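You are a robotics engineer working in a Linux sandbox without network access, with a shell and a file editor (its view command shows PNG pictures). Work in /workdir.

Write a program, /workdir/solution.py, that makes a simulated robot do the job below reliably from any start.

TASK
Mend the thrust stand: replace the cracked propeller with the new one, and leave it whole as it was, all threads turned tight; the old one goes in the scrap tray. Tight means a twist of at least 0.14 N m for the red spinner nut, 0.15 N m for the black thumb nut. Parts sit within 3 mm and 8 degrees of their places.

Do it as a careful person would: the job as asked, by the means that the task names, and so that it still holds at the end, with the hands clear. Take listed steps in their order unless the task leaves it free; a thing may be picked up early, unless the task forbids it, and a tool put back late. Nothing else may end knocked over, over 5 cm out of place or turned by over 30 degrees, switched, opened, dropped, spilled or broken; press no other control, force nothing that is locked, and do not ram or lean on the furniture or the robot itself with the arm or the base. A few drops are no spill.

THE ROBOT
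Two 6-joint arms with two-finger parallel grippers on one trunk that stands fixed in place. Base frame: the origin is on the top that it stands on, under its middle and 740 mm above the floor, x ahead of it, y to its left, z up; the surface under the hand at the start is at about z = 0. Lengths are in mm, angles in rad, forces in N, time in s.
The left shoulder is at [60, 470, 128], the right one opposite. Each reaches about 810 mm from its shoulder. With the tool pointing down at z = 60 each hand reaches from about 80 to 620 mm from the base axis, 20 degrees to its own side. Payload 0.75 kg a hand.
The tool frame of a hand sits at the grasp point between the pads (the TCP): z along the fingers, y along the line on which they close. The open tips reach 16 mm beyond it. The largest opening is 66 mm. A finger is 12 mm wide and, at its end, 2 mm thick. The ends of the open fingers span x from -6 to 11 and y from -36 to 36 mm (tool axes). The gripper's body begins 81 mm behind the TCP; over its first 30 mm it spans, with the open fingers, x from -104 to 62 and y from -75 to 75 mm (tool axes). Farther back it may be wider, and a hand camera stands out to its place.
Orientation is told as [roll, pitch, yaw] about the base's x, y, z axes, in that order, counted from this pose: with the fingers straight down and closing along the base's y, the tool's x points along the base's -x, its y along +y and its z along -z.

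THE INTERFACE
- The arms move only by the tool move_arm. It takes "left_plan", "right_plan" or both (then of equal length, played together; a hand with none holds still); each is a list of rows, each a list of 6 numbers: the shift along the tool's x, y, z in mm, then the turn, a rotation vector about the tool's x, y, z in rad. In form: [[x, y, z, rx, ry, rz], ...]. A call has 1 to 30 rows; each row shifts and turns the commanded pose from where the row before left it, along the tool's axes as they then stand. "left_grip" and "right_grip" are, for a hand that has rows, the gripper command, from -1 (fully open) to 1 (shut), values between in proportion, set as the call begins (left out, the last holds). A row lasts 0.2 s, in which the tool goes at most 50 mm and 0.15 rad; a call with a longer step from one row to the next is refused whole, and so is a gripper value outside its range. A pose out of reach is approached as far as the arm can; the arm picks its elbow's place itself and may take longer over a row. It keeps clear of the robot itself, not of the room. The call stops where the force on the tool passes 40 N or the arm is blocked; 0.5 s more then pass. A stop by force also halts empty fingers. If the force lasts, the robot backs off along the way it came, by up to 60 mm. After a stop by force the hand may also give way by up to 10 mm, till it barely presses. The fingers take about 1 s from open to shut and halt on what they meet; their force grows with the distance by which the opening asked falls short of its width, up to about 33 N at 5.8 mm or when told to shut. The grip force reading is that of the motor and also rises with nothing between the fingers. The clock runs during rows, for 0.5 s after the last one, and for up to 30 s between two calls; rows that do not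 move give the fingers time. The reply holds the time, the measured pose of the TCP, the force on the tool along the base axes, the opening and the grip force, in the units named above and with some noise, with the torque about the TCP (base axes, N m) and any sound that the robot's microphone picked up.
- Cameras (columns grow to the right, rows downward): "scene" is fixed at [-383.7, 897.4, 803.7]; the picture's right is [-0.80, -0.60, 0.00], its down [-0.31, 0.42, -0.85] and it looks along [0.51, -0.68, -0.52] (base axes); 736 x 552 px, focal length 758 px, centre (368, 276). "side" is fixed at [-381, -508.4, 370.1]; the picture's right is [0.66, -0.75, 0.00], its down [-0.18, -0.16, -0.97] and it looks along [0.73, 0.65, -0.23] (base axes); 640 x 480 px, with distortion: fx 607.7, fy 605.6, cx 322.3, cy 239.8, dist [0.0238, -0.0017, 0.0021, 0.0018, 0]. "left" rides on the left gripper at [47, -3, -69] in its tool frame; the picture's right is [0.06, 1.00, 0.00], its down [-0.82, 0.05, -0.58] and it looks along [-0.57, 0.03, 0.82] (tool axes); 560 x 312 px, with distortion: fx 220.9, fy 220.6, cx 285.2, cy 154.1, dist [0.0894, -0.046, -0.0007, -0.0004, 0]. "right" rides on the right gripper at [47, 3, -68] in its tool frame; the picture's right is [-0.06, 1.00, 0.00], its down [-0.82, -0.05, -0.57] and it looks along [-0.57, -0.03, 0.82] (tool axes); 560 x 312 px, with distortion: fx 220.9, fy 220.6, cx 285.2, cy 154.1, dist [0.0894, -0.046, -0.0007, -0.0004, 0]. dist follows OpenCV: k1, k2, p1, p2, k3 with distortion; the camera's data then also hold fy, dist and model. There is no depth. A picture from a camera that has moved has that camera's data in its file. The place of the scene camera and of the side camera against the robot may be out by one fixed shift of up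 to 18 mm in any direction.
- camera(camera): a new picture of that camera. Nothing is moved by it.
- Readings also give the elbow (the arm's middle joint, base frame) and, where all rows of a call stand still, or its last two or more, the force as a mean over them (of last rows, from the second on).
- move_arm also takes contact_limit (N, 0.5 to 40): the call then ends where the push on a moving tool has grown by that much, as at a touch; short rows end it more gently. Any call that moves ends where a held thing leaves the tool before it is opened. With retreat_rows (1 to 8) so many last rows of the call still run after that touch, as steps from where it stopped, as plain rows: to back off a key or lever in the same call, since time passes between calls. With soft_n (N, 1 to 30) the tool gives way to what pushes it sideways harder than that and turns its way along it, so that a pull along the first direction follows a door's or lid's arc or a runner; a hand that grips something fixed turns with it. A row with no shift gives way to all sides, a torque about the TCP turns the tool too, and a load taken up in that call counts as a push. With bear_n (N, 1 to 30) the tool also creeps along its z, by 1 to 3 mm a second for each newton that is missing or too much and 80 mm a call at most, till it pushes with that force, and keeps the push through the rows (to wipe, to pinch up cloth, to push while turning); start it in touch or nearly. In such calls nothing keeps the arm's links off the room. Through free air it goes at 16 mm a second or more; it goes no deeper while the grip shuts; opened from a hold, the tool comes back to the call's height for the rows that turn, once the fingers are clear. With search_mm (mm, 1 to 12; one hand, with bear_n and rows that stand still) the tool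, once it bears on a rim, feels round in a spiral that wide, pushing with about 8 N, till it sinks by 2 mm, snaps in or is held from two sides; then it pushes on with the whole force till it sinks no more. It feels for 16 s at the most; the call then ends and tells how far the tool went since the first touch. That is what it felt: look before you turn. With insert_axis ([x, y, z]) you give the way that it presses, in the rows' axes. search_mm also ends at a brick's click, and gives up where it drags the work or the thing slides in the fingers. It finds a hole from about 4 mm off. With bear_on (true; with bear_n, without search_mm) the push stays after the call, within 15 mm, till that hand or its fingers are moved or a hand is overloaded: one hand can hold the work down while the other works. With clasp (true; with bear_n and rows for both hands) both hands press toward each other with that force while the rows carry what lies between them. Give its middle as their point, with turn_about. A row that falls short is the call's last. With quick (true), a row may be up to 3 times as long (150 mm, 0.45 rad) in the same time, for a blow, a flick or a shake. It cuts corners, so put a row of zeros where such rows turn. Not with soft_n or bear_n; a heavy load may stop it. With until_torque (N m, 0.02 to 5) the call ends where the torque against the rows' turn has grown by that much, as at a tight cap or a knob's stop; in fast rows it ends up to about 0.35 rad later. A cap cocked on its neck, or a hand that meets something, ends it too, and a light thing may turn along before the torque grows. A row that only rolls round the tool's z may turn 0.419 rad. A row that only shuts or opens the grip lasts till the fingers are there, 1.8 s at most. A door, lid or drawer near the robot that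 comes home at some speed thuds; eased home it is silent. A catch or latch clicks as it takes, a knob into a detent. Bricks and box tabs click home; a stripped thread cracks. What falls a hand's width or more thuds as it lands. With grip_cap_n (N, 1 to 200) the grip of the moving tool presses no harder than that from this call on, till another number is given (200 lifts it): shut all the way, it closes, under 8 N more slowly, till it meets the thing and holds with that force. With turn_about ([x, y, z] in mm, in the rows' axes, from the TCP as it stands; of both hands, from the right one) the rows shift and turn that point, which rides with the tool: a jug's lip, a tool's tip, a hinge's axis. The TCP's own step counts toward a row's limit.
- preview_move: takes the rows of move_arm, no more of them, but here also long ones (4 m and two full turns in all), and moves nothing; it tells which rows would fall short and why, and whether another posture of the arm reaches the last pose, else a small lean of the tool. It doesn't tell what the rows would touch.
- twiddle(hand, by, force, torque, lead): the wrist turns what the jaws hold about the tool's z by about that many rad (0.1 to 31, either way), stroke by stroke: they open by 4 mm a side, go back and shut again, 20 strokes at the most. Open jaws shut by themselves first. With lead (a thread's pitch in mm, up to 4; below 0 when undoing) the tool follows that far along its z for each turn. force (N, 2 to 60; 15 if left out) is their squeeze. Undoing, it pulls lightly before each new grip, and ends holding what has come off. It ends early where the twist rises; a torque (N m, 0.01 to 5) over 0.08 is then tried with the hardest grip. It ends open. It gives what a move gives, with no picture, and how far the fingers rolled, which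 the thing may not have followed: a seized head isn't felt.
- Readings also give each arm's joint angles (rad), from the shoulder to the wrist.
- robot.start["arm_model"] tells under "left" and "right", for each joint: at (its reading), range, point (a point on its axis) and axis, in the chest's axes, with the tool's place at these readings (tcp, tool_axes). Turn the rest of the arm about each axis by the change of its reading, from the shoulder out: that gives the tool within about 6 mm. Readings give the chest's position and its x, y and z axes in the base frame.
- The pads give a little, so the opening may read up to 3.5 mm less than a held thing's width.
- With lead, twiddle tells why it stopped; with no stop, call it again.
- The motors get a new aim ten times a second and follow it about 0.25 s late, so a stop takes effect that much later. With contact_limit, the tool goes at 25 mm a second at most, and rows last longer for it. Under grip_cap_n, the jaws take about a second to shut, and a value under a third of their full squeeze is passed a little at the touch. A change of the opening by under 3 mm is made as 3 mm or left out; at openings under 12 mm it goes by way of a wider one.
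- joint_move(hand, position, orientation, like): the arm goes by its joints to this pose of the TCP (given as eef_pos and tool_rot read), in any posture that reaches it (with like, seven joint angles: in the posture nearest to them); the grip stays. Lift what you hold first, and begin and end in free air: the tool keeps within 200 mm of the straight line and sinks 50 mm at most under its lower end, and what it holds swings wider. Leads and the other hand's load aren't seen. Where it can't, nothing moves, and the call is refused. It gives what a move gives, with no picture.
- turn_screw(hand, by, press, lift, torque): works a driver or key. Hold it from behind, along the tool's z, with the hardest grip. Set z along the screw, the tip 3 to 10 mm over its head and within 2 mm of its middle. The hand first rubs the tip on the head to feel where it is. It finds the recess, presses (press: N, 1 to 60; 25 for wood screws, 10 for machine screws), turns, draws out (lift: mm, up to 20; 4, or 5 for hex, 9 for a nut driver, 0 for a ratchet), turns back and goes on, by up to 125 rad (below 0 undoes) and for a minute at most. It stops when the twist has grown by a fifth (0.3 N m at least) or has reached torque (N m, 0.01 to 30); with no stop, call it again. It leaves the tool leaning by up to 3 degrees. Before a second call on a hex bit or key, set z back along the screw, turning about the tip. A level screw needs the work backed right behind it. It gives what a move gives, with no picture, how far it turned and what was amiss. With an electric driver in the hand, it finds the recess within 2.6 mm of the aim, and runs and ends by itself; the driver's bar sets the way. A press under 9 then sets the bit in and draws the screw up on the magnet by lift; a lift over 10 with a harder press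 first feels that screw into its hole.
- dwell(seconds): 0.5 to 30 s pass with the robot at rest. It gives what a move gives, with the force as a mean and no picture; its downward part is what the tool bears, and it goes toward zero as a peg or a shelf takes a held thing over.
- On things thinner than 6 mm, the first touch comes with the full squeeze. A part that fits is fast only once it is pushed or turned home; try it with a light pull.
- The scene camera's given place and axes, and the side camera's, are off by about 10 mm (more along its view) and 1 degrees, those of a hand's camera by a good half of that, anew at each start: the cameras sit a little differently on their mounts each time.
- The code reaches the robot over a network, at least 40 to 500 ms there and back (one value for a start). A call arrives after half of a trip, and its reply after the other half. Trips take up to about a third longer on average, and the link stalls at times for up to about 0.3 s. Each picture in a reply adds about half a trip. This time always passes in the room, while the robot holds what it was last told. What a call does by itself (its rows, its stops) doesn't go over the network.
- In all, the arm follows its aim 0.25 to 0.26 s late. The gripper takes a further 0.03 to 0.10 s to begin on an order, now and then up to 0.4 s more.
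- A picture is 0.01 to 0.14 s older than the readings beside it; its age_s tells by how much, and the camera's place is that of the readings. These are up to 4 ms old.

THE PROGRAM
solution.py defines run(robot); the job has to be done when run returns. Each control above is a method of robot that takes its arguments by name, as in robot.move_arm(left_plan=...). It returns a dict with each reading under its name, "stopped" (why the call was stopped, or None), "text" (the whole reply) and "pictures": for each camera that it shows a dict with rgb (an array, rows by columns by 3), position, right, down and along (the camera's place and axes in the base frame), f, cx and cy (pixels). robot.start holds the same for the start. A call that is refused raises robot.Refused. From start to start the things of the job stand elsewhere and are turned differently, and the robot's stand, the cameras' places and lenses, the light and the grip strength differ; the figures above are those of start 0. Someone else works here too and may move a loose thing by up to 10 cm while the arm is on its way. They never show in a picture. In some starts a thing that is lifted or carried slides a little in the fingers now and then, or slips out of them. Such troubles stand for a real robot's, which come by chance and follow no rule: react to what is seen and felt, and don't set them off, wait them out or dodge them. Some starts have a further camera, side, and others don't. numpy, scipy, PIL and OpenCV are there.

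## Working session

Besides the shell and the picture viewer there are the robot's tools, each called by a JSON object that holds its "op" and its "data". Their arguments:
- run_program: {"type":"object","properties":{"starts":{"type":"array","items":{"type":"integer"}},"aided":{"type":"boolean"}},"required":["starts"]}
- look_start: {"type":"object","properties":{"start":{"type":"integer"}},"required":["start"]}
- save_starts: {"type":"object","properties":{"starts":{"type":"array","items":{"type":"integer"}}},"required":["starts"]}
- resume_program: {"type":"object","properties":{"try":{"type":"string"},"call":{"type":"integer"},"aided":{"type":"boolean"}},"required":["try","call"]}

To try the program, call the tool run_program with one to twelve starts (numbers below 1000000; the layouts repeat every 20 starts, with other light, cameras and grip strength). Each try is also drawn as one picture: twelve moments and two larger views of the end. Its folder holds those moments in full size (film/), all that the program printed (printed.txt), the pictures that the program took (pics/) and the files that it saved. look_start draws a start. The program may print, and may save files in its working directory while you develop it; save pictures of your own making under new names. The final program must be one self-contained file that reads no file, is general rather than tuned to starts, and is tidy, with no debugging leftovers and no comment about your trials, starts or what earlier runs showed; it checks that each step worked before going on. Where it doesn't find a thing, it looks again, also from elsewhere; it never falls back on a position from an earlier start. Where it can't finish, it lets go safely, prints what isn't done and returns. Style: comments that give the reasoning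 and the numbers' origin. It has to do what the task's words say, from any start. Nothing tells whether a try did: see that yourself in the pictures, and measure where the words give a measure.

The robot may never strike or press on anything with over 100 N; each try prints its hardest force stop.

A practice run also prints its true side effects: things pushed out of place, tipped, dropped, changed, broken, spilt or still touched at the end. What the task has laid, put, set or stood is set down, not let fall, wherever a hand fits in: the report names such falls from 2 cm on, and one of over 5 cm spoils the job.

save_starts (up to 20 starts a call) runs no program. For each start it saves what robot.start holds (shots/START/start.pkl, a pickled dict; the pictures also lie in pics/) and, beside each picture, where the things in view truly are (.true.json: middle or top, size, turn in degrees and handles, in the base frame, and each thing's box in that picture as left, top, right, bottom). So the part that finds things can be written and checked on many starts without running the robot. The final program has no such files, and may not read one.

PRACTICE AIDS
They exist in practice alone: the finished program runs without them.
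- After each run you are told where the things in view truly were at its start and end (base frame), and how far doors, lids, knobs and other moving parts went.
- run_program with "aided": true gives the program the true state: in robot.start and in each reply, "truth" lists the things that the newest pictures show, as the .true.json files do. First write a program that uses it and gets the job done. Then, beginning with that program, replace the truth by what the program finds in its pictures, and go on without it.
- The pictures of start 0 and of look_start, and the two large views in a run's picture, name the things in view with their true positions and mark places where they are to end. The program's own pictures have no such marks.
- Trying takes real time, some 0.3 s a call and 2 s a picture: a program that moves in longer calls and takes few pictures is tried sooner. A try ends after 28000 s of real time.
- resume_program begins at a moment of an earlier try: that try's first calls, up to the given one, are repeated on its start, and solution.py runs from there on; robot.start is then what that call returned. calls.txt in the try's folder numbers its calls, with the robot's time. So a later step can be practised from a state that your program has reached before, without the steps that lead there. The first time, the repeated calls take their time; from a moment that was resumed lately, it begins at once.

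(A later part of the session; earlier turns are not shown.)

```bash
cd /workdir/dev; cat src/a_head.py src/b_shapes.py
```

```text
"""Mend the thrust stand: swap the cracked propeller for the new one.

The thumb nuts, the guard, the spinner nut and the washer come off and are parked
on bare table; the cracked propeller goes in the scrap tray; the new one goes on
the shaft, and the rest goes back in reverse order.

The arms' readings are millimetres and degrees off, while the holes leave about
half a millimetre of play. So all fine work rests on the hand cameras, by fitting
shape models to edges in their pictures: the fingers show how a camera sits on its
hand, the stand shows where the hand is, and a part shows how it lies or is held.

Lengths are in mm, angles in rad. A pose is a 4 x 4 matrix. A step between poses is
six numbers: a shift and a rotation vector, both in base axes.
"""
from collections import namedtuple
from dataclasses import dataclass

import cv2
import numpy as np
from numpy.linalg import inv, norm, solve
from scipy.spatial.transform import Rotation


class Setback(Exception):
    """A step failed in a way that a fresh attempt may put right."""


class Slip(Setback):
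    """The held part has left the fingers."""


class GiveUp(Exception):
    """The job cannot be finished."""


# ----------------------------------------------------------------------------
# Poses
# ----------------------------------------------------------------------------

UP = np.array([0., 0., 1.])
FINGERS_DOWN = np.diag([-1., 1., -1., 1.])  # the tool at roll = pitch = yaw = 0


def pose(place=(0, 0, 0), turn=(0, 0, 0)):
    T = np.eye(4)
    T[:3, :3] = cv2.Rodrigues(np.array(turn, float))[0]
    T[:3, 3] = place
    return T


def upright(place, yaw=0.):
    return pose(place, yaw * UP)


def pointing_down(place, yaw=0., lean=0.):
    """A tool pose; a positive lean swings the wrist over to the camera's side."""
    return upright(place, yaw) @ pose(turn=(0, -lean, 0)) @ FINGERS_DOWN


def yaw_of(T):
    """Heading of a part or of the tool: both have their y along the base's at 0."""
    return np.arctan2(-T[0, 1], T[1, 1])


def moved(T, step, pivot=None):
    """T after a step that turns it about the pivot (by default its own origin)."""
    pivot = T[:3, 3] if pivot is None else pivot
    return pose(pivot + step[:3], step[3:]) @ pose(-pivot) @ T


def step_between(A, B):
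    turn = Rotation.from_matrix(B[:3, :3] @ A[:3, :3].T).as_rotvec()
    return np.r_[B[:3, 3] - A[:3, 3], turn]


def raised(T, by):
    return pose(by * UP) @ T


def at_height(T, z):
    return raised(T, z - T[2, 3])


def placed(T, points):
    return np.asarray(points, float) @ T[:3, :3].T + T[:3, 3]


def unit(v):
    return v / (norm(v, axis=-1, keepdims=True) + 1e-12)


def wrapped(angle, period):
    return (angle + period / 2) % period - period / 2


# ----------------------------------------------------------------------------
# Shapes. Their sizes were measured by fitting these models to close pictures.
# Each has its origin in the middle of its foot, z up and its long side along y.
# ----------------------------------------------------------------------------

# trace(view, eye) gives points on an edge and its direction there, seen from the
# camera pose eye. Across the edge, the mix of the picture's layers (red, green,
# blue, yellowness; the table's blue is 1) rises by more than least. Things of the
# colours in behind may cover it.
Edge = namedtuple("Edge", "trace mix least behind", defaults=[()])
DARK = (1 / 3, 1 / 3, 1 / 3, 0)
LIGHT = (-1 / 3, -1 / 3, -1 / 3, 0)
NOT_BLUE = (-1, 0, 1, 0)
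NOT_RED = (1, 0, 0, 0)
YELLOW = (0, 0, 0, -1)
NOT_YELLOW = (0, 0, 0, 1)


def box(xs, ys, zs):
    return np.array([[x, y, z] for x in xs for y in ys for z in zs], float)


def lathe(*profile, y=0, count=24):
    """Points on a turned body, from its (radius, height) profile."""
    a = np.arange(count) * 2 * np.pi / count
    return np.vstack([np.c_[r * np.cos(a), y + r * np.sin(a), z + 0 * a] for r, z in profile])


def stretch_of(start, end, count, margin):
    """Points and directions along a straight edge, short of its ends."""
    start, end = np.array(start, float), np.array(end, float)
    share = np.linspace(margin, 1 - margin, count)[:, None]
    return start + share * (end - start), np.tile(unit(end - start), (count, 1))


def joined(pieces):
    return [np.vstack(column) for column in zip(*pieces)]


def solid(corners, mix, spacing, least=.12):
    """The silhouette of the convex body that has these corners."""
    def trace(view, eye):
        rays = corners - eye[:3, 3]
        z = unit(unit(rays).mean(0))
        y = unit(np.cross(z, eye[:3, 0]))
        flat = rays @ np.c_[np.cross(y, z), y] / np.maximum(rays @ z, 1)[:, None]
        hull = corners[cv2.convexHull(np.float32(1000 * flat), returnPoints=False)[:, 0]]
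        sides = np.roll(hull, -1, 0) - hull
        run = np.r_[0, np.cumsum(norm(sides, axis=1))]
        marks = np.arange(spacing / 2, run[-1], spacing)
        side = np.searchsorted(run, marks) - 1
        along = unit(sides[side])
        return hull[side] + along * (marks - run[side])[:, None], along
    return Edge(trace, mix, least)


def trace_fingers(view, eye):
    """Back, end and inner edge of both fingers, in the tool frame."""
    points, along = joined([stretch_of((9.0, 1.51, 15.83), (18.3, 22.74, -31.42), 30, .035),
                            stretch_of((-.51, -.06, 15.93), (8.78, -.02, 15.95), 8, .15),
                            stretch_of((-23.07, 6.14, -44.65), (-.97, -.04, 15.64), 30, .03)])
    points[:, 1] += view.opening / 2
    return joined([(points, along), (points * (1, -1, 1), along * (-1, 1, -1))])


# A generous outline of one shut finger, for masking it out of the pictures.
FINGER_OUTLINE = np.array([(10, 0, 17), (-2, -1, 17), (-25, 4, -45), (-25, 60, -45),
                           (22, 70, -36), (22, 22, -36)], float)


def guard_wires():
    """Centre lines of the guard's five rings and eight spokes, between the joints."""
    bends = [(19.1, 63.6), (42.9, 55.6), (69.9, 46), (96.8, 36.5), (96.8, 2.3)]
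    pieces = []
    for (r, z), count in zip(bends[1:] + [(96.8, 19.4)], (6, 8, 10, 10, 10)):
        a = (np.arange(.5, 8)[:, None] + np.linspace(.12, .88, count)).ravel() * np.pi / 4
        pieces.append((np.c_[r * np.cos(a), r * np.sin(a), z + 0 * a],
                       np.c_[-np.sin(a), np.cos(a), 0 * a]))
    for a in np.arange(.5, 8) * np.pi / 4:
        spoke = [(r * np.cos(a), r * np.sin(a), z) for r, z in bends]
        pieces += [stretch_of(start, end, 6, .2) for start, end in zip(spoke, spoke[1:])]
    return joined(pieces)


WIRES, WIRE_DIRECTIONS = guard_wires()


def wire_flanks(foot):
    """Both flanks of the guard's 3 mm wires, with its foot at this height."""
    def trace(view, eye):
        wires = WIRES + foot * UP
        flank = 1.53 * unit(np.cross(WIRE_DIRECTIONS, wires - eye[:3, 3]))
        return joined([(wires + flank, WIRE_DIRECTIONS), (wires - flank, -WIRE_DIRECTIONS)])
    return Edge(trace, YELLOW, .4)


def blade(side):
    """A propeller blade: a flat ellipsoid, pitched by 0.3 rad."""
    ball = lathe(*[(np.sin(a), np.cos(a)) for a in np.linspace(0, np.pi, 19)], count=12)
    flat = ball[:, [0, 2, 1]] * (9.3, 41.2, 1.6)
    return placed(pose((0, 47.3, 5), (0, .3, 0)), flat) * (side, side, 1)


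POST_Y = 112     # the guard's two posts stand this far to either side of the shaft
STUD_TOP = 87.5  # height of the threaded studs on the posts
SHAFT_TOP = 77
GUARD_SEAT = 36  # height of the guard's foot while its tabs lie on the posts
TRAY_FLOOR = 4
PEG_SEAT = 18    # the new propeller waits on a peg, on a block this high
PITCH = 1.       # of all three threads, which are right-handed
THREAD = 6       # a nut that rests on its thread's start is this far above its seat

STAND_EDGES = [
    solid(box((-47.5, 48), (-130.1, 129.8), (0, 9.7)), NOT_BLUE, 4, .06),  # base plate
    solid(box((-41.4, -14.4), (-95.3, -43), (9.7, 26)), DARK, 3),          # display
    solid(box((-37.1, -18.7), (-91.7, -47), (26,)), LIGHT, 3),             # its face
    solid(box((-19.7, 19.8), (-19.8, 19.7), (25.7, 27.6)), DARK, 3),       # motor mount
    solid(box((19, 41.6), (-83.9, -39.2), (9.7, 16.9)), NOT_RED, 3),       # blue controller
] + [solid(lathe((r, foot), (r, top), y=y), NOT_BLUE, r / 2, .06)          # posts, studs
     for y in (-POST_Y, POST_Y) for r, foot, top in ((5.9, 9.7, 70.5), (2.95, 70.5, STUD_TOP))]
STAND_EDGES = [edge._replace(behind=("yellow", "orange")) for edge in STAND_EDGES]
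STUDS_ON_TABS = [solid(lathe((2.95, 74), (2.95, STUD_TOP), y=y), NOT_YELLOW, .5, .4) for y in (-POST_Y, POST_Y)]


@dataclass(eq=False)
class Kind:
    """How a kind of thing looks and is held."""
    edges: list
    colour: str
    inside: np.ndarray      # points that show its colour from any side ...
    outside: np.ndarray     # ... and points round it that do not
    share: float = .6       # of its edges that must be found: more than clutter gives
    period: float = 0.      # the turn after which it fits its place again; 0 if round
    height: float = 0.
    width: float = 0.       # where it is gripped
    grasp: float = 0.       # TCP above its foot; the fingertips are 16 mm lower
    footprint: tuple = ((0, 13),)  # discs (y, radius) that cover it
    levels: tuple = (0,)    # heights at which it may lie when loose


NUT = Kind([solid(lathe((6.4, 0), (12.15, 7.1), (12.15, 18)), DARK, 1),
            solid(lathe((3, 18)), DARK, .7, .04)],
           "dark", lathe((4, 13), (9, 13), count=8), lathe((22, 12), count=16),
           height=18, width=24, grasp=22)
SPINNER = Kind([solid(lathe((12.7, 0), (12.7, 12.6), (11.35, 15.5), (9, 19), (5.9, 22.5), (1.7, 25)),
                      (-.2, 1, 0, 0), 1)],
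               "red", lathe((4, 10), (9, 10), count=8), lathe((22, 10), count=16),
               height=25, width=25, grasp=19)
# The washer's side mirrors its surroundings, so only its top face has clear edges.
WASHER = Kind([solid(lathe((11, 9)), NOT_BLUE, 1, .06), solid(lathe((2.8, 9)), DARK, .7)],
              "grey", lathe((6, 9), (9, 9), count=8), lathe((19, 6), count=16),
              height=9, width=22, grasp=18)
GUARD = Kind([wire_flanks(0)]
             + [solid(lathe((3.8, 38), y=y), NOT_YELLOW, 1, .4) for y in (-POST_Y, POST_Y)],
             "yellow", np.vstack([WIRES[::5], box((-9, -6, 6, 9), (-120, -112, -105, 105, 112, 120), (38,))]),
             lathe((57, 50), (145, 36)), share=.35, period=np.pi,
             height=83, width=26, grasp=84, footprint=((0, 100), (-POST_Y, 17), (POST_Y, 17)))
BLADES = dict(inside=box((-3, 3), (-75, -55, -35, 35, 55, 75), (4,)),
              outside=np.vstack([box((-20, 20), (-60, 60), (4,)), box((-3, 3), (-98, 98), (4,))]),
              share=.35, period=np.pi, height=10, width=18, grasp=17.5,
              footprint=tuple((y, 20) for y in (0, -35, 35, -70, 70)))
HUB = lathe((8.9, 0), (8.9, 10))
NEW_PROPELLER = Kind([solid(blade(side), NOT_BLUE, 2, .3) for side in (1, -1)]
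                     + [solid(HUB, (-.5, .5, .3, 0), 1), solid(lathe((3, 10)), NOT_RED, .5)],
                     "orange", levels=(PEG_SEAT, 0), **BLADES)
OLD_PROPELLER = Kind([solid(blade(side), NOT_RED, 2) for side in (1, -1)] + [solid(HUB, NOT_RED, 1)],
                     "dark", levels=(TRAY_FLOOR, 0), **BLADES)
TRAY = Kind([solid(box((-55, 55), (-115, 115), (0, 28)), (-1, 1, 0, 0), 2)], "red",
            box((-45, 0, 45), (-105, -50, 0, 50, 105), (24,)),
            np.vstack([box((-75, 75), (-90, -30, 30, 90), (18,)), box((-30, 0, 30), (-135, 135), (18,))]),
            share=.45, period=np.pi, height=28)
```

```bash
cd /workdir/dev; cat src/c_vision.py
```

```text
# ----------------------------------------------------------------------------
# Pictures
# ----------------------------------------------------------------------------

def ramp(value, zero, one):
    return np.clip((value - zero) / (one - zero), 0, 1)


def sample(image, pixels, beyond=0):
    """Interpolated values of a one-layer image; beyond is the value outside it."""
    flat = np.float32(pixels).reshape(-1, 2)
    rows = len(flat) // 4096 + 1  # cv2.remap takes no map with a side over 32767
    values = cv2.remap(image, np.resize(flat, (rows, 4096, 2)), None, cv2.INTER_LINEAR,
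                       borderValue=beyond)
    return values.ravel()[:len(flat)].reshape(pixels.shape[:-1])


def white_balance(picture):
    """Gains that undo a camera's brightness and cast, judged by the pale blue table."""
    pixels = picture["rgb"].reshape(-1, 3).astype(float)
    pixels = pixels[pixels.min(1) > 70]
    blueness = pixels[:, 2] / pixels[:, 0]
    return (.72, .86, 1) / np.median(pixels[blueness >= np.percentile(blueness, 70)], 0)


class View:
    """A picture, with the best guess at where its camera was (eye)."""

    def __init__(self, picture, gains):
        self.picture = picture
        u, _, v = np.linalg.svd(np.c_[picture["right"], picture["down"], picture["along"]])
        self.told = pose(picture["position"])
        self.told[:3, :3] = u @ v
        self.eye = self.told
        self.reading = self.opening = None  # of the hand, for a hand camera
        r, g, b = np.float32(picture["rgb"] * gains).transpose(2, 0, 1)
        top = np.maximum(np.maximum(r, g), b)
        warmth = r / (b + .01)  # 0.72 on the table, near 1 on anything grey
        self.colours = {
            "yellow": ramp((np.minimum(r, g) - b) / (top + .15), 0, .5) * (g > .66 * r),
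            "orange": ramp((r - b) / (top + .1), .3, .5) * (g < .68 * r) * (g - b > .12 * r),
            "red": ramp((r - g) / (top + .1), .25, .45) * (g - b < .12 * r),
            "dark": ramp(top, .6, .45) * ramp(r - g, .2, .1),
            "grey": ramp(warmth, .77, .85) * ramp(warmth, 1.3, 1.15) * ramp(top, .45, .6),
            "table": np.float32((warmth > .5) & (warmth < .85) & (top > .5)),
        }
        self.layers = np.dstack([r, g, b, self.colours["yellow"]])
        self.hidden = np.zeros(r.shape, np.uint8)  # 1 where the fingers are in the way

    def project(self, points, eye=None):
        p, eye = self.picture, self.eye if eye is None else eye
        x, y, z = np.moveaxis((points - eye[:3, 3]) @ eye[:3, :3], -1, 0)
        x, y = x / np.maximum(z, 1), y / np.maximum(z, 1)
        k1, k2, p1, p2, k3 = p.get("dist", np.zeros(5))
        r2 = np.minimum(x * x + y * y, 2.4)  # the lens model folds back beyond the corners
        k = 1 + r2 * (k1 + r2 * (k2 + r2 * k3))
        u = x * k + 2 * p1 * x * y + p2 * (r2 + 2 * x * x)
        v = y * k + 2 * p2 * x * y + p1 * (r2 + 2 * y * y)
        return np.stack([u * p["f"] + p["cx"], v * p.get("fy", p["f"]) + p["cy"]], -1)

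    def shows(self, colour, points, unseen=0.):
        """How clearly (0 to 1) the colour is seen at each point."""
        image = np.where(self.hidden, np.float32(unseen), self.colours[colour])
        return sample(image, self.project(points), unseen)

    def sees(self, points, hidden):
        return sample(hidden, self.project(points), beyond=1) == 0

    def hiding(self, *colours):
        """The hidden pixels, and those in or next to any of these colours."""
        mask = self.hidden
        for colour in colours:
            mask = mask | cv2.dilate(np.uint8(self.colours[colour] > .3), np.ones((7, 7)))
        return mask

    def match(self, edge, T, reach):
        """Look for an edge of a thing at T, within reach pixels of where it should be.

        Gives the points that found it, their pixels and normals, and how many looked.
        """
        hidden = self.hiding(*edge.behind)
        points, along = edge.trace(self, inv(T) @ self.eye)
        pixels = self.project(placed(T, points))
        tangent = unit(self.project(placed(T, points + .1 * along)) - pixels)
        normal = tangent[:, ::-1] * (1, -1)
        inner = np.all((pixels > 3) & (pixels < np.array(hidden.shape[::-1]) - 4), axis=1)
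        visible = inner & (sample(hidden, pixels) == 0)
        offsets = np.arange(-reach - 1.5, reach + 1.51, .5)
        across = pixels[:, None] + normal[:, None] * offsets[:, None]
        across = np.clip(across, 1, np.array(hidden.shape[::-1]) - 2)
        image = self.layers @ np.float32(edge.mix)
        profile = sum(sample(image, across + k * tangent[:, None]) for k in (-1, 0, 1)) / 3
        rise = profile[:, 4:] - profile[:, :-4]
        best = rise[:, 1:-1].argmax(1) + 1
        before, peak, after = (rise[np.arange(len(best)), best + k] for k in (-1, 0, 1))
        offset = offsets[best + 2] + (before - after) / 4 / np.minimum(before - 2 * peak + after, -1e-6)
        good = visible & (peak >= np.maximum(before, after)) & (peak > edge.least)
        return points[good], (pixels + normal * offset[:, None])[good], normal[good], visible.sum()


# hits: edge points that lie within about a pixel of the model; share: of those in view.
Fit = namedtuple("Fit", "pose hits share")
NEAR = (8, 6, 4, 3, 2, 2)       # pixels to look for edges in, round by round
FAR = (16, 12, 10) + NEAR


def fit(views, edges, guess, doubt, reaches=NEAR, pivot=None):
    """Refine a pose until the model's edges lie on those in the pictures.

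    doubt is how far the guess may be off, as a step that turns about the pivot.
    """
    step = np.zeros(6)
    for reach in reaches:
        T = moved(guess, step, pivot)
        matches = [joined([view.match(edge, T, reach) for edge in edges]) for view in views]

        def misses(trial):
            T = moved(guess, trial, pivot)
            return np.concatenate([((view.project(placed(T, points)) - pixels) * normal).sum(1)
                                   for view, (points, pixels, normal, _) in zip(views, matches)])

        miss = misses(step)
        slope = np.array([(misses(step + 1e-4 * e) - miss) / 1e-4 for e in np.eye(6)]).T
        miss = miss - slope @ step
        for _ in range(6):  # least squares, reweighted so that stray edges hardly count
            weighted = slope.T / (reach ** 2 + 16 * (miss + slope @ step) ** 2)
            step = -solve(weighted @ slope + np.diag(1 / np.square(doubt)), weighted @ miss)
    hits = np.exp(-(miss + slope @ step) ** 2).sum()
    in_view = sum(match[3].sum() for match in matches)
    return Fit(moved(guess, step, pivot), hits, hits / max(in_view, 1))


def likely_places(view, kind, around, radius, count=4):
    """The upright poses within a radius at which a thing's colour shows best."""
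    steps = np.arange(-radius, radius + 1, 4)  # a fit makes up for 4 mm and 0.1 rad
    places = around[:3, 3] + box(steps, steps, (0,))
    yaws = yaw_of(around) + (np.arange(-np.pi / 2, np.pi / 2, .1) if kind.period else np.zeros(1))

    def shown(probe, yaw):
        probe = placed(upright((0, 0, 0), yaw), probe)
        batches = np.array_split(places, len(places) * len(probe) // 100_000 + 1)  # to spare memory
        return np.concatenate([view.shows(kind.colour, batch[:, None] + probe, .5).mean(1) for batch in batches])

    scores = np.array([shown(kind.inside, yaw) - shown(kind.outside, yaw) for yaw in yaws])
    found = []
    while len(found) < count and scores.max() > .15:
        yaw, place = np.unravel_index(scores.argmax(), scores.shape)
        found.append(upright(places[place], yaws[yaw]))
        scores[:, norm(places - places[place], axis=1) < 12] = 0
    return found
```

```bash
cd /workdir/dev; cat src/d_arm.py; cat mk.py ed.py seg.sh
```

```text
# ----------------------------------------------------------------------------
# One arm
# ----------------------------------------------------------------------------

JOINTS = [0, 1, 3, 4, 5, 6]  # of the seven readings; the third is no joint
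WRIST = 200                  # the wrist's centre lies this far behind the TCP (arm model)
REACH = 597                  # shoulder to wrist; at 606 the elbow is straight
ROLL_LIMIT = 2.95            # the last joint ends at 3.05 rad either way


def line(start, end, shift, turn):
    """Poses from start (left out) to end, at most that shift and turn apart."""
    step = step_between(start, end)
    count = int(max(norm(step[:3]) / shift, norm(step[3:]) / turn)) + 1
    return [moved(start, step * (i + 1) / count) for i in range(count)]


class Arm:
    """Moves one hand in true coordinates, making up for what its readings miss."""

    def __init__(self, robot, name):
        self.robot, self.name = robot, name
        self.model = robot.start["arm_model"][name]
        self.chest = pose(robot.start["chest position"])
        self.shoulder = placed(self.chest, self.model["point"][1])
        self.side = np.sign(self.shoulder[1])
        self.roll_sign = np.sign(np.dot(self.model["axis"][6], self.model["tool_axes"][2]))
        self.note(robot.start)
        self.command = self.reading   # where the tool would rest without friction
        picture = robot.start["pictures"][name]
        self.gains = white_balance(picture)
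        self.told_mount = inv(self.reading) @ View(picture, self.gains).told
        self.mount = self.told_mount  # the camera's pose in the tool frame
        self.fixes = []               # (reading, step from it to the true pose)
        self.load = None              # the part in the fingers ...
        self.hold = None              # ... and its pose in the tool frame

    def note(self, reply):
        def read(key):
            return np.array(reply[f"{self.name}_{key}"])
        turn = Rotation.from_euler("xyz", read("tool_rot")).as_rotvec()
        self.reading = pose(read("eef_pos"), turn) @ FINGERS_DOWN
        self.joints = read("joint angles")[JOINTS]
        self.opening = float(read("gripper_width"))
        self.push = read("contact_force")[2]  # upward, from what the tool bears on
        self.twist = -read("moment") @ self.reading[:3, 2]  # against a tightening roll

    # Where the hand truly is

    def error(self, T):
        """The readings' error near T, interpolated between the fixes.

        A Gaussian process: an offset of about 3 mm, as much again that changes
        over an arm's length, half a millimetre that is local, and 0.3 mm of noise.
        """
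        if not self.fixes:
            return np.zeros(6)
        readings, errors = zip(*self.fixes)
        keys = np.array([np.r_[P[:3, 3], 40 * P[:3, 0], WRIST * P[:3, 2]] for P in readings + (T,)])
        apart = ((keys[:, None] - keys) ** 2).sum(2) / 2
        alike = 9 + 9 * np.exp(-apart / 300 ** 2) + .3 * np.exp(-apart / 60 ** 2)
        return alike[-1, :-1] @ solve(alike[:-1, :-1] + .1 * np.eye(len(errors)), np.array(errors))

    @property
    def pose(self):
        return moved(self.reading, self.error(self.reading))

    def place_camera(self, view):
        view.eye = moved(view.reading, self.error(view.reading)) @ self.mount

    def add_fix(self, view):
        self.fixes.append((view.reading, step_between(view.reading, view.eye @ inv(self.mount))))

    def snap(self):
        view = View(self.robot.camera(camera=self.name)["pictures"][self.name], self.gains)
        view.reading, view.opening = view.told @ inv(self.told_mount), self.opening
        return view

    def mask_fingers(self, view):
        for side in (1, -1):
            outline = (FINGER_OUTLINE + (0, view.opening / 2, 0)) * (1, side, 1)
            cv2.fillPoly(view.hidden, [np.int32(view.project(outline, self.mount).round())], 1)

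    def look(self):
        view = self.snap()
        self.place_camera(view)
        self.mask_fingers(view)
        return view

    def calibrate(self):
        """Find how the camera sits on the hand, from the fingers at three openings."""
        views = []
        for opening in (18, 40, 66):
            self.send([self.command], opening)
            views.append(self.snap())
            views[-1].eye = self.told_mount
        tool = np.eye(4)
        for reach in (40, 40, 30, 20, 10, 10, 5, 3, 3):  # 6 degrees are 23 pixels
            tool, _, share = fit(views, [Edge(trace_fingers, DARK, .12)], tool, (7, 7, 7, .022, .022, .022),
                                 (reach,), self.told_mount[:3, 3])
        self.mount = inv(tool) @ self.told_mount
        return share > .6

    # Joints

    def forward(self, joints):
        """The tool's pose at these joint angles, and its step for each rad of each."""
        T, axes, points = self.chest, [], []
        for j, angle in zip(JOINTS, joints):
            axis, point = np.array(self.model["axis"][j]), np.array(self.model["point"][j])
            axes.append(T[:3, :3] @ axis)
            points.append(placed(T, point))
            T = T @ pose(point, axis * (angle - self.model["at"][j])) @ pose(-point)
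        tool = pose(self.model["tcp"])
        tool[:3, :3] = np.transpose(self.model["tool_axes"])
        T = T @ tool
        return T, np.c_[np.cross(axes, T[:3, 3] - points), axes].T

    def to_wrist(self, T):
        return placed(T, -WRIST * UP) - self.shoulder

    def reaches(self, T):
        """Whether the hand gets to T's place with no more than half a rad of lean."""
        return norm(T[:2, 3] - self.shoulder[:2]) < REACH + .3 * WRIST

    def within_reach(self, T):
        """T, leant toward the shoulder as far as it takes to reach it."""
        axis = unit(np.cross(self.to_wrist(T), UP))
        for lean in np.arange(0, 1.2, .01):
            leant = moved(T, np.r_[0, 0, 0, lean * axis])
            if norm(self.to_wrist(leant)) < REACH:
                return leant
        raise Setback("it is out of reach")

    def lead(self, T, jacobian, way):
        """The command that brings the tool to T, with each joint moving that way (-1 to 1).

        A joint stops short by its friction, which at the shoulder grows as the arm
        reaches out. The mrad here were measured by moving the joints to and fro.
        """
        friction = np.array([3.7, 2 + .021 * norm(self.to_wrist(T)[:2]), 5.5, 2.5, 2, 5.5])
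        return moved(T, jacobian @ (friction * way / 1000))

    def room(self, sense):
        """The roll about the tool's z that takes the wrist to one end (+1, -1) or its middle (0)."""
        return sense * ROLL_LIMIT - self.roll_sign * self.joints[5]

    # Moving

    def send(self, commands, opening=None, turn=.14):
        """Play commanded poses; raises Setback if the arm is stopped or loses its load."""
        commands = [T for start, end in zip([self.command] + commands, commands)
                    for T in line(start, end, 45, turn)]
        for first in range(0, len(commands), 30):
            path = [self.command] + commands[first:first + 30]
            order = {f"{self.name}_plan": [step_between(np.eye(4), inv(start) @ end).tolist()
                                           for start, end in zip(path, path[1:])]}
            if opening is not None:
                order[f"{self.name}_grip"] = 1 - opening / 33  # 66 mm are -1, shut is 1
            try:
                reply = self.robot.move_arm(**order)
            except self.robot.Refused as refusal:
                raise Setback(str(refusal)) from refusal
            self.note(reply)
            fell_short = reply["stopped"] or "measured one" in reply["text"] or "out of reach" in reply["text"]
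            self.command = self.reading if fell_short else path[-1]
            if self.load and self.opening < self.load.kind.width / 2:
                part, self.load = self.load, None
                part.pose = self.pose @ self.hold
                raise Slip("it slipped out of the fingers")
            if reply["stopped"]:
                raise Setback(reply["stopped"])

    def plan(self, targets, speed):
        """Commands for straight lines through the targets, and the joint angles at their end."""
        joints, way, commands = self.joints, np.zeros(6), []
        offset = step_between(self.forward(joints)[0], self.reading)
        for start, end in zip([self.reading] + targets, targets):
            for T in line(start, end, speed, .1):
                before = joints
                for _ in range(2):  # Newton steps
                    model, jacobian = self.forward(joints)
                    joints = joints + solve(jacobian, step_between(moved(model, offset), T)).clip(-.3, .3)
                way = np.clip(way + (joints - before) / .001, -1, 1)
                commands.append(self.lead(T, jacobian, way))
            commands.append(commands[-1])  # lets the arm catch up
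        return commands, joints

    def go(self, *goals, speed=25, opening=None, touching=False):
        """Move the tool through true poses, by speed mm a row."""
        targets = [self.within_reach(moved(goal, -self.error(goal))) for goal in goals]
        commands, joints = self.plan(targets, speed)
        if abs(joints[5]) > ROLL_LIMIT + .07:  # the short way round would hit the wrist's stop
            self.roll(self.room(0))
            commands, joints = self.plan(targets, speed)
        self.send(commands, opening)
        if not touching:  # half of a miss in free air is put down to sag, half to chance
            most = np.repeat((6, .03), 3)  # a larger one means that something was in the way
            self.command = moved(self.command, step_between(targets[-1], self.reading).clip(-most, most) / 2)

    def held_back(self, goal):
        """Whether something keeps the tool from the goal's height.

        In free air the tool may be 1.5 mm off or read 6 N, but hardly both.
        """
        short = (self.pose - goal)[2, 3]
        return abs(short) > 1.5 and self.push * np.sign(short) > 6

    def settle(self, goal, within=1.):
        """Go to the goal, and correct up to twice if the tool rests beside it."""
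        for _ in range(3):
            if norm((self.pose - goal)[:3, 3] * (1, 1, .5)) < within:
                return
            self.go(goal, speed=6)

    def roll(self, by, advance=0.):
        """Roll about the tool's z, which may take 0.419 rad a row, and advance along it."""
        self.send([self.command @ pose(share * advance * UP, share * by * UP) for share in (.5, 1)], turn=.41)

    def relax(self):
        """Stop pressing or pulling."""
        self.send([self.reading] * 2)

    def fingers(self, opening):
        """Open or shut where the tool stands; the four rows cover a late start."""
        self.load = None
        self.send([self.reading] * 4, opening)


"mk.py [final] | [stop=N] [run_dir step]"
import sys,pickle,base64,glob
src=''.join(open(f).read() for f in sorted(glob.glob('/workdir/dev/src/*.py')))
open('/workdir/dev/vis.py','w').write(src)
A=sys.argv[1:]
if A!=['final']:
    stop=99;res=None
    if A and A[0].startswith('stop='): stop=int(A.pop(0)[5:])
    if A:
        n,b=pickle.load(open(f'/workdir/runs/{A[0]}/states.pkl','rb'))[int(A[1])];res=(int(A[1]),n,base64.b64encode(b));print('resume at call',n)
    src+=open('/workdir/dev/wrap.py').read()+f'\nSTOP={stop}\nRESUME={res!r}\n'
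open('/workdir/solution.py','w').write(src)
def ed(name,*pairs):
    import glob
    p=glob.glob(f'/workdir/dev/src/{name}*')[0];s=open(p).read()
    for a,b in zip(pairs[::2],pairs[1::2]):
        if isinstance(a,tuple):
            i=s.index(a[0]);j=s.index(a[1],i) if a[1] else len(s);s=s[:i]+b+s[j:]
        else:
            assert s.count(a)==1,(s.count(a),a);s=s.replace(a,b)
    open(p,'w').write(s)
#!/bin/bash
awk -F'[][ ]' -v a=$2 -v b=$3 '$2>=a && $2<=b' /workdir/runs/$1/dbg.txt | grep -v "measure.*False" | cut -c1-${4:-190}
```

```bash
cd /workdir/dev; sed -n 1,330p src/e_job.py
```

```text
# ----------------------------------------------------------------------------
# The job
# ----------------------------------------------------------------------------

@dataclass(eq=False)
class Thing:
    name: str
    kind: Kind
    arm: Arm
    seat: tuple = None     # of its foot, in the stand's frame
    pin_top: float = 0.    # of the stud or shaft that it goes over
    torque: float = 0.     # N m that make it tight; 0 if it has no thread
    wish: tuple = None     # where to park it if the table is bare there, in the stand's frame
    pose: np.ndarray = None  # where it was last known to be
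    mounted: bool = False
    spot: np.ndarray = None  # the parking place kept for it

    @property
    def opening(self):
        return self.kind.width + 15  # room for the hand to be 5 mm off and more


CELL = 5  # the table is mapped in squares this wide, as far as the arms can work on it
CELLS = np.stack(np.mgrid[-150:525:CELL, -600:605:CELL, 0:1], -1)[:, :, 0].astype(float)
READINGS_DOUBT = (7, 7, 7, .07, .07, .07)  # how far a camera may be off before its first fix
FIXED_DOUBT = (4, 4, 4, .03, .03, .03)     # ... and after it
ATTEMPTS = 5
TWIST_NOISE = .03  # N m by which readings of the same twist scatter
MOST_STROKES = 14  # a thread takes about seven strokes of the wrist
# Where to aim beside the measured pin, try by try: the rings are a little over the play
# apart, and their middle makes up for the fits' bias of 0.4 mm along the camera's view.
AIMS = np.vstack([np.zeros((2, 3)), lathe((-1.1, 0), (1.1, 0), (-2, 0), (2, 0), count=3)]) - (.4, 0, 0)


class Job:
    def __init__(self, robot):
        self.robot = robot
        self.left, self.right = Arm(robot, "left"), Arm(robot, "right")
        self.active = None  # the arm that is out of its resting place
        self.stand = self.bare = self.tray = None
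        self.parts = []

    # Getting about

    def cruise(self, arm):
        """The TCP height at which hand and load clear the stand by 12 mm."""
        tops = [part.seat[2] + part.kind.height for part in self.parts if part.mounted]
        return max(tops + [STUD_TOP]) + max(arm.load.kind.grasp if arm.load else 0, 22) + 12

    def travel(self, arm, goal, opening=None):
        """Rise, cross over everything and come down on the goal; one arm works at a time."""
        if self.active not in (None, arm):
            self.rest(self.active)
        self.active = arm
        height = self.cruise(arm)
        if norm((arm.pose - goal)[:2, 3]) < 30:
            height = min(height, goal[2, 3])
        if arm.pose[2, 3] < height - 3:
            arm.go(at_height(arm.pose, height))
        arm.go(*[at_height(goal, height)] * int(goal[2, 3] < height - 3), goal, opening=opening)

    def rest(self, arm):
        self.travel(arm, pointing_down((220, 340 * arm.side, 200)))
        self.active = None

    @staticmethod
    def lookouts(arm):
        """Poses that together show an arm's half of the table.

        The fingers leave a hand camera a strip of 30 degrees, so the hand tilts
        by about that much from one to the next.
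        """
        return [pointing_down((x, y * arm.side, z), lean=lean) for x, y, z, lean in
                ((130, 240, 240, -.6), (170, 260, 180, -.4), (200, 200, 240, 0), (220, 200, 240, .45))]

    # Finding things

    def look_round(self):
        """Calibrate the hands, find the stand and the loose things, and map the bare table."""
        fixed = [View(picture, white_balance(picture))
                 for name, picture in self.robot.start["pictures"].items() if name in ("scene", "side")]
        surveys = {arm: self.survey(arm) for arm in (self.left, self.right)}
        views = sum(surveys.values(), [])
        self.locate_stand(self.densest(fixed + views, "yellow", 75, 60))
        for arm, survey in surveys.items():
            for view in survey:
                arm.place_camera(view)
        self.bare = np.any([view.shows("table", CELLS) > .5 for view in views], axis=0)
        self.list_parts()
        self.new.pose = raised(self.densest(views, "orange", PEG_SEAT + 4, 40), PEG_SEAT)
        self.tray.pose = self.densest(views, "red", TRAY.height / 2, 60)
        self.find(self.new)
        self.find(self.tray)  # now, because a propeller in the hand will hide much of it
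        for part in [self.guard, self.spinner, self.washer] + self.nuts:  # the largest chooses first
            if self.choose_spot(part) < -8:
                raise GiveUp(f"there is no room to put the {part.name} down")

    def survey(self, arm):
        """Calibrate a hand's camera and take its pictures of the table."""
        views, calibrated = [], False
        for lookout in self.lookouts(arm):
            arm.go(lookout)
            calibrated = calibrated or arm.calibrate()
            views.append(arm.snap())
        self.rest(arm)
        if not calibrated:
            raise GiveUp(f"the {arm.name} camera does not show the fingers clearly")
        for view in views:
            arm.place_camera(view)
            arm.mask_fingers(view)
        return views

    @staticmethod
    def densest(views, colour, height, size):
        """The place on the table over which most of a colour shows at that height."""
        points = CELLS + height * UP
        votes = sum(view.shows(colour, points) for view in views)
        voters = sum(view.sees(points, view.hidden) for view in views)
        density = cv2.GaussianBlur(votes / np.maximum(voters, 1), None, size / CELL,
                                   borderType=cv2.BORDER_CONSTANT)
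        return upright(CELLS.reshape(-1, 3)[density.argmax()])

    def locate_stand(self, guess):
        """Place the stand from two close looks with each hand; these are the first fixes."""
        sightings = []
        for arm in (self.left, self.right):
            good = []
            for x, y, z in ((-25, 70, 170), (-25, 150, 170), (-70, 40, 200), (10, 110, 200), (-70, 120, 160)):
                self.travel(arm, pointing_down(placed(guess, (x, y * arm.side, z))), 66)
                view = arm.look()
                found = self.sight_stand(view, good[-1][2] if good else None, guess)
                if found.share > .3:
                    good.append((arm, view, found.pose))
                if len(good) == 2:
                    break
            else:
                raise GiveUp(f"the {arm.name} camera does not find the thrust stand")
            sightings += good
        # The readings' angles are poor but their shifts are good, so the stand's
        # heading comes from how each hand moved between its two looks.
        read = np.array([view.reading[:3, 3] for _, view, _ in sightings])
        seen = np.array([placed(inv(stand), view.reading[:3, 3]) for _, view, stand in sightings])
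        read_moves, seen_moves = ((p[1::2] - p[::2]) @ (1, 1j, 0) for p in (read, seen))
        yaw = np.angle(read_moves @ seen_moves.conj())
        self.stand = at_height(upright((read - placed(upright((0, 0, 0), yaw), seen)).mean(0), yaw), 0)
        for arm, view, stand in sightings:
            view.eye = self.stand @ inv(stand) @ view.eye
            arm.add_fix(view)

    @staticmethod
    def sight_stand(view, earlier, guess):
        """Fit the stand with its guard on, in a view whose camera may be degrees off."""
        def best(edges, guesses, reaches):
            fits = [fit([view], edges, T, READINGS_DOUBT, reaches, view.eye[:3, 3]) for T in guesses]
            return max(fits, key=lambda found: found.hits)
        places = likely_places(view, GUARD, raised(guess, GUARD_SEAT), 70, count=8)
        guard = best(GUARD.edges, places + [raised(guess if earlier is None else earlier, GUARD_SEAT)], FAR)
        # The wires look the same every eighth of a turn; the stand below does not.
        return best(STAND_EDGES + [wire_flanks(GUARD_SEAT)],
                    [guard.pose @ upright(-GUARD_SEAT * UP, k * np.pi / 4) for k in range(8)], NEAR)

    def look_at_stand(self, arm, touching=False):
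        """A view placed by the stand. Unless the hand is pressing, the arm learns from it."""
        view = arm.look()
        guarded = self.guard.mounted and arm.load is not self.guard
        edges = STAND_EDGES + [wire_flanks(GUARD_SEAT)] * guarded
        found = fit([view], edges, self.stand, FIXED_DOUBT, pivot=view.eye[:3, 3])
        if found.hits > 100:  # a clear view gives 150 to 500; below 100 a fit can be 2 mm off
            if guarded:  # the guard has 0.8 mm of play on the studs, so the stand has the last word
                found = fit([view], STAND_EDGES + STUDS_ON_TABS * (arm.load is not None), found.pose,
                            (1, 1, .01, 1e-4, 1e-4, .007), NEAR[2:])
            view.eye = self.stand @ inv(found.pose) @ view.eye
            if not touching:
                arm.add_fix(view)
        return view

    @staticmethod
    def measure(view, kind, guess, reaches=NEAR):
        """Fit a standing thing close to the guess; the share is 0 if too little of it shows."""
        T, hits, share = fit([view], kind.edges, guess, (5, 5, 3, .01, .01, .1 if kind.period else 1e-4), reaches)
        return Fit(upright(T[:3, 3], yaw_of(T)), hits, share * (hits > 35))

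    def confirm(self, thing):
        """Look whether a thing is where it should be, and measure it anew.

        Clutter is unlikely at just that place, so fewer edges will do than in a search.
        """
        view = thing.arm.look()
        for reaches in (NEAR, FAR):
            found = self.measure(view, thing.kind, thing.pose, reaches)
            if found.share > .7 * thing.kind.share:
                thing.pose = found.pose
                return True
        return False

    def find(self, thing):
        """Look for a loose thing: where it was, then round about, then all over."""
        arm, kind = thing.arm, thing.kind
        x, y = min(thing.pose[0, 3] - 20, self.stand[0, 3]), thing.pose[1, 3]
        height = 230 if kind is TRAY else kind.height + 105
        viewpoints = [pointing_down((x, y, height))]
        viewpoints += [pointing_down((max(x, 130), y, 230), lean=lean) for lean in (0, .45, -.45)]
        others = [part.pose for part in self.parts if part is not thing and part.kind is kind]
        for viewpoint in filter(arm.reaches, viewpoints + self.lookouts(arm)):
            self.travel(arm, viewpoint, None if arm.load else 66)
            view = arm.look()
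            around, radius = (thing.pose, 140) if viewpoint is viewpoints[0] else (viewpoint, 300)
            fits = [self.measure(view, kind, place) for level in kind.levels
                    for place in likely_places(view, kind, at_height(around, level), radius)]
            fits = [found for found in fits if found.share > kind.share
                    and all(norm((found.pose - other)[:2, 3]) > 15 for other in others)]
            if fits:
                thing.pose = max(fits, key=lambda found: found.share).pose
                return view
        raise GiveUp(f"the {thing.name} is not to be found")

    # Parking

    def list_parts(self):
        """The parts, their seats, and the arm and the parking place for each."""
        # Ties go to the right arm: the tray takes up much of the left side.
        middle = self.left if self.stand[1, 3] > 25 else self.right
        self.nuts = [Thing(f"{arm.name} thumb nut", NUT, arm, (0, POST_Y * arm.side, 74), STUD_TOP, .15,
                           (-105, 150 * arm.side)) for arm in (self.right, self.left)]
        self.guard = Thing("guard", GUARD, middle, (0, 0, GUARD_SEAT), STUD_TOP - 35,
                           wish=placed(inv(self.stand), (70, 215 * middle.side, 0))[:2])
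        self.spinner = Thing("spinner nut", SPINNER, middle, (0, 0, 70), SHAFT_TOP, .14, (-100, 20 * middle.side))
        self.washer = Thing("washer", WASHER, middle, (0, 0, 60), SHAFT_TOP, wish=(-100, 80 * middle.side))
        self.old = Thing("cracked propeller", OLD_PROPELLER, self.left, (0, 0, 50), SHAFT_TOP, wish=(-100, 200))
        self.new = Thing("new propeller", NEW_PROPELLER, self.right, (0, 0, 50), SHAFT_TOP, wish=(-70, -250))
        self.tray = Thing("scrap tray", TRAY, self.left)
        self.parts = self.nuts + [self.guard, self.spinner, self.washer, self.old, self.new]
        for part in self.parts:
            part.pose, part.mounted = self.stand @ pose(part.seat), part is not self.new

    def choose_spot(self, part):
        """Keep the bare place nearest to a part's wish at which part and hand have room.

        Gives the room to spare there.
        """
        def distance_to(point):
            return norm(CELLS[..., :2] - point[:2], axis=-1)

        free = cv2.medianBlur(np.uint8(self.bare), 3)
        for other in self.parts:
            place = other.spot if other.mounted else other.pose
            if other is not part and place is not None:
                for y, radius in other.kind.footprint:
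                    free[distance_to(placed(place, (0, y, 0))) < radius] = 0
        room = CELL * cv2.distanceTransform(np.pad(free, 1), cv2.DIST_L2, 5)[1:-1, 1:-1]
        margins = [np.roll(room, -round(y / CELL), 1) - radius - 8 for y, radius in part.kind.footprint]
        margins.append(room - 45)  # for the open fingers
        # The hand is 75 mm wide each way and must clear the trunk's foot (radius 55),
        # the arm's own (105) and the posts; its bracket, 104 mm long, the guard's knob.
        margins.append(distance_to(np.zeros(2)) - 140)
        margins += [distance_to(part.arm.shoulder) - 190, 540 - distance_to(part.arm.shoulder)]
        margins += [distance_to(placed(self.stand, (0, y, 0))) - 95 for y in (-POST_Y, POST_Y)]
        if part.kind is NUT:
            margins.append(distance_to(self.stand[:3, 3]) - 150)
        if part.kind is not GUARD:  # the bracket would reach over to what stands behind
            margins.append(self.stand[0, 3] - CELLS[..., 0])
        margin = np.min(margins, axis=0)
        cost = distance_to(placed(self.stand, (*part.wish, 0))) + 30 * np.maximum(5 - margin, 0)
        part.spot = upright(CELLS.reshape(-1, 3)[cost.argmin()])
        return margin.flat[cost.argmin()]

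    def park(self, part):
        """Set a held part down on its spot, or on another if that is no longer bare."""
        arm = part.arm
        for _ in range(ATTEMPTS):
            self.choose_spot(part)
            self.travel(arm, at_height(part.spot @ inv(arm.hold), self.cruise(arm)))
            view = arm.look()
            near = norm(CELLS - part.spot[:3, 3], axis=-1) < max(part.kind.footprint[0][1] - 5, 30)
            taken = near & view.sees(CELLS, self.load_mask(arm, view)) & (view.shows("table", CELLS) == 0)
            if taken.sum() < 10:  # fewer cells than the smallest thing covers
                break
            self.bare &= ~taken
        self.set_down(part, part.spot)
        part.spot = None

    @staticmethod
    def load_mask(arm, view):
        """The pixels that the fingers and the held part cover."""
        kind = arm.load.kind
        mask = view.hiding(kind.colour) if kind.period else view.hidden.copy()  # wires or blades
        core = lathe(*[(kind.width / 2 + 3, z) for z in (kind.grasp - 25, kind.height + 2)])
        pixels = np.int32(view.project(placed(arm.hold, core), arm.mount))
        return cv2.fillConvexPoly(mask, cv2.convexHull(pixels), 1)

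    def set_down(self, part, place):
        """Lower a held part until it is felt to stand, let go, and see that it stands."""
        arm = part.arm
        arm.go(raised(place, 28) @ inv(arm.hold))
        self.measure_hold(arm, arm.look())
        for height in (16, 8, 4, 1, -1.5, -4, -7, -10, -13):
            goal = raised(place, height) @ inv(arm.hold)
            arm.go(goal, speed=4, touching=height < 8)
            if arm.held_back(goal):
                break
        part.pose = at_height(arm.pose @ arm.hold, place[2, 3])
        self.let_go(part)
        if not self.confirm(part):
            self.find(part)

    @staticmethod
    def let_go(part):
        arm = part.arm
        arm.go(raised(arm.pose, 1), touching=True)  # so that the opening fingers drag nothing
        arm.fingers(part.opening)
        arm.go(raised(arm.pose, 35), speed=10)

    def scrap(self, part):
        """Lay the held propeller lengthwise in the middle of the tray."""
        arm, tray = part.arm, self.tray

        def over_tray(height):
            # Of the two ways round, take the one that leans the hand toward its shoulder.
            tray.pose = min(tray.pose, tray.pose @ upright((0, 0, 0), np.pi),
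                            key=lambda T: norm(arm.to_wrist(T @ inv(arm.hold))))
            self.travel(arm, at_height(tray.pose, height) @ inv(arm.hold))
            return self.confirm(tray)

        for _ in range(ATTEMPTS):
            if over_tray(150) and over_tray(70):
                break
            self.find(tray)
        else:
            raise Setback("the scrap tray is not where it seems to be")
        self.set_down(part, raised(tray.pose, TRAY_FLOOR))
```

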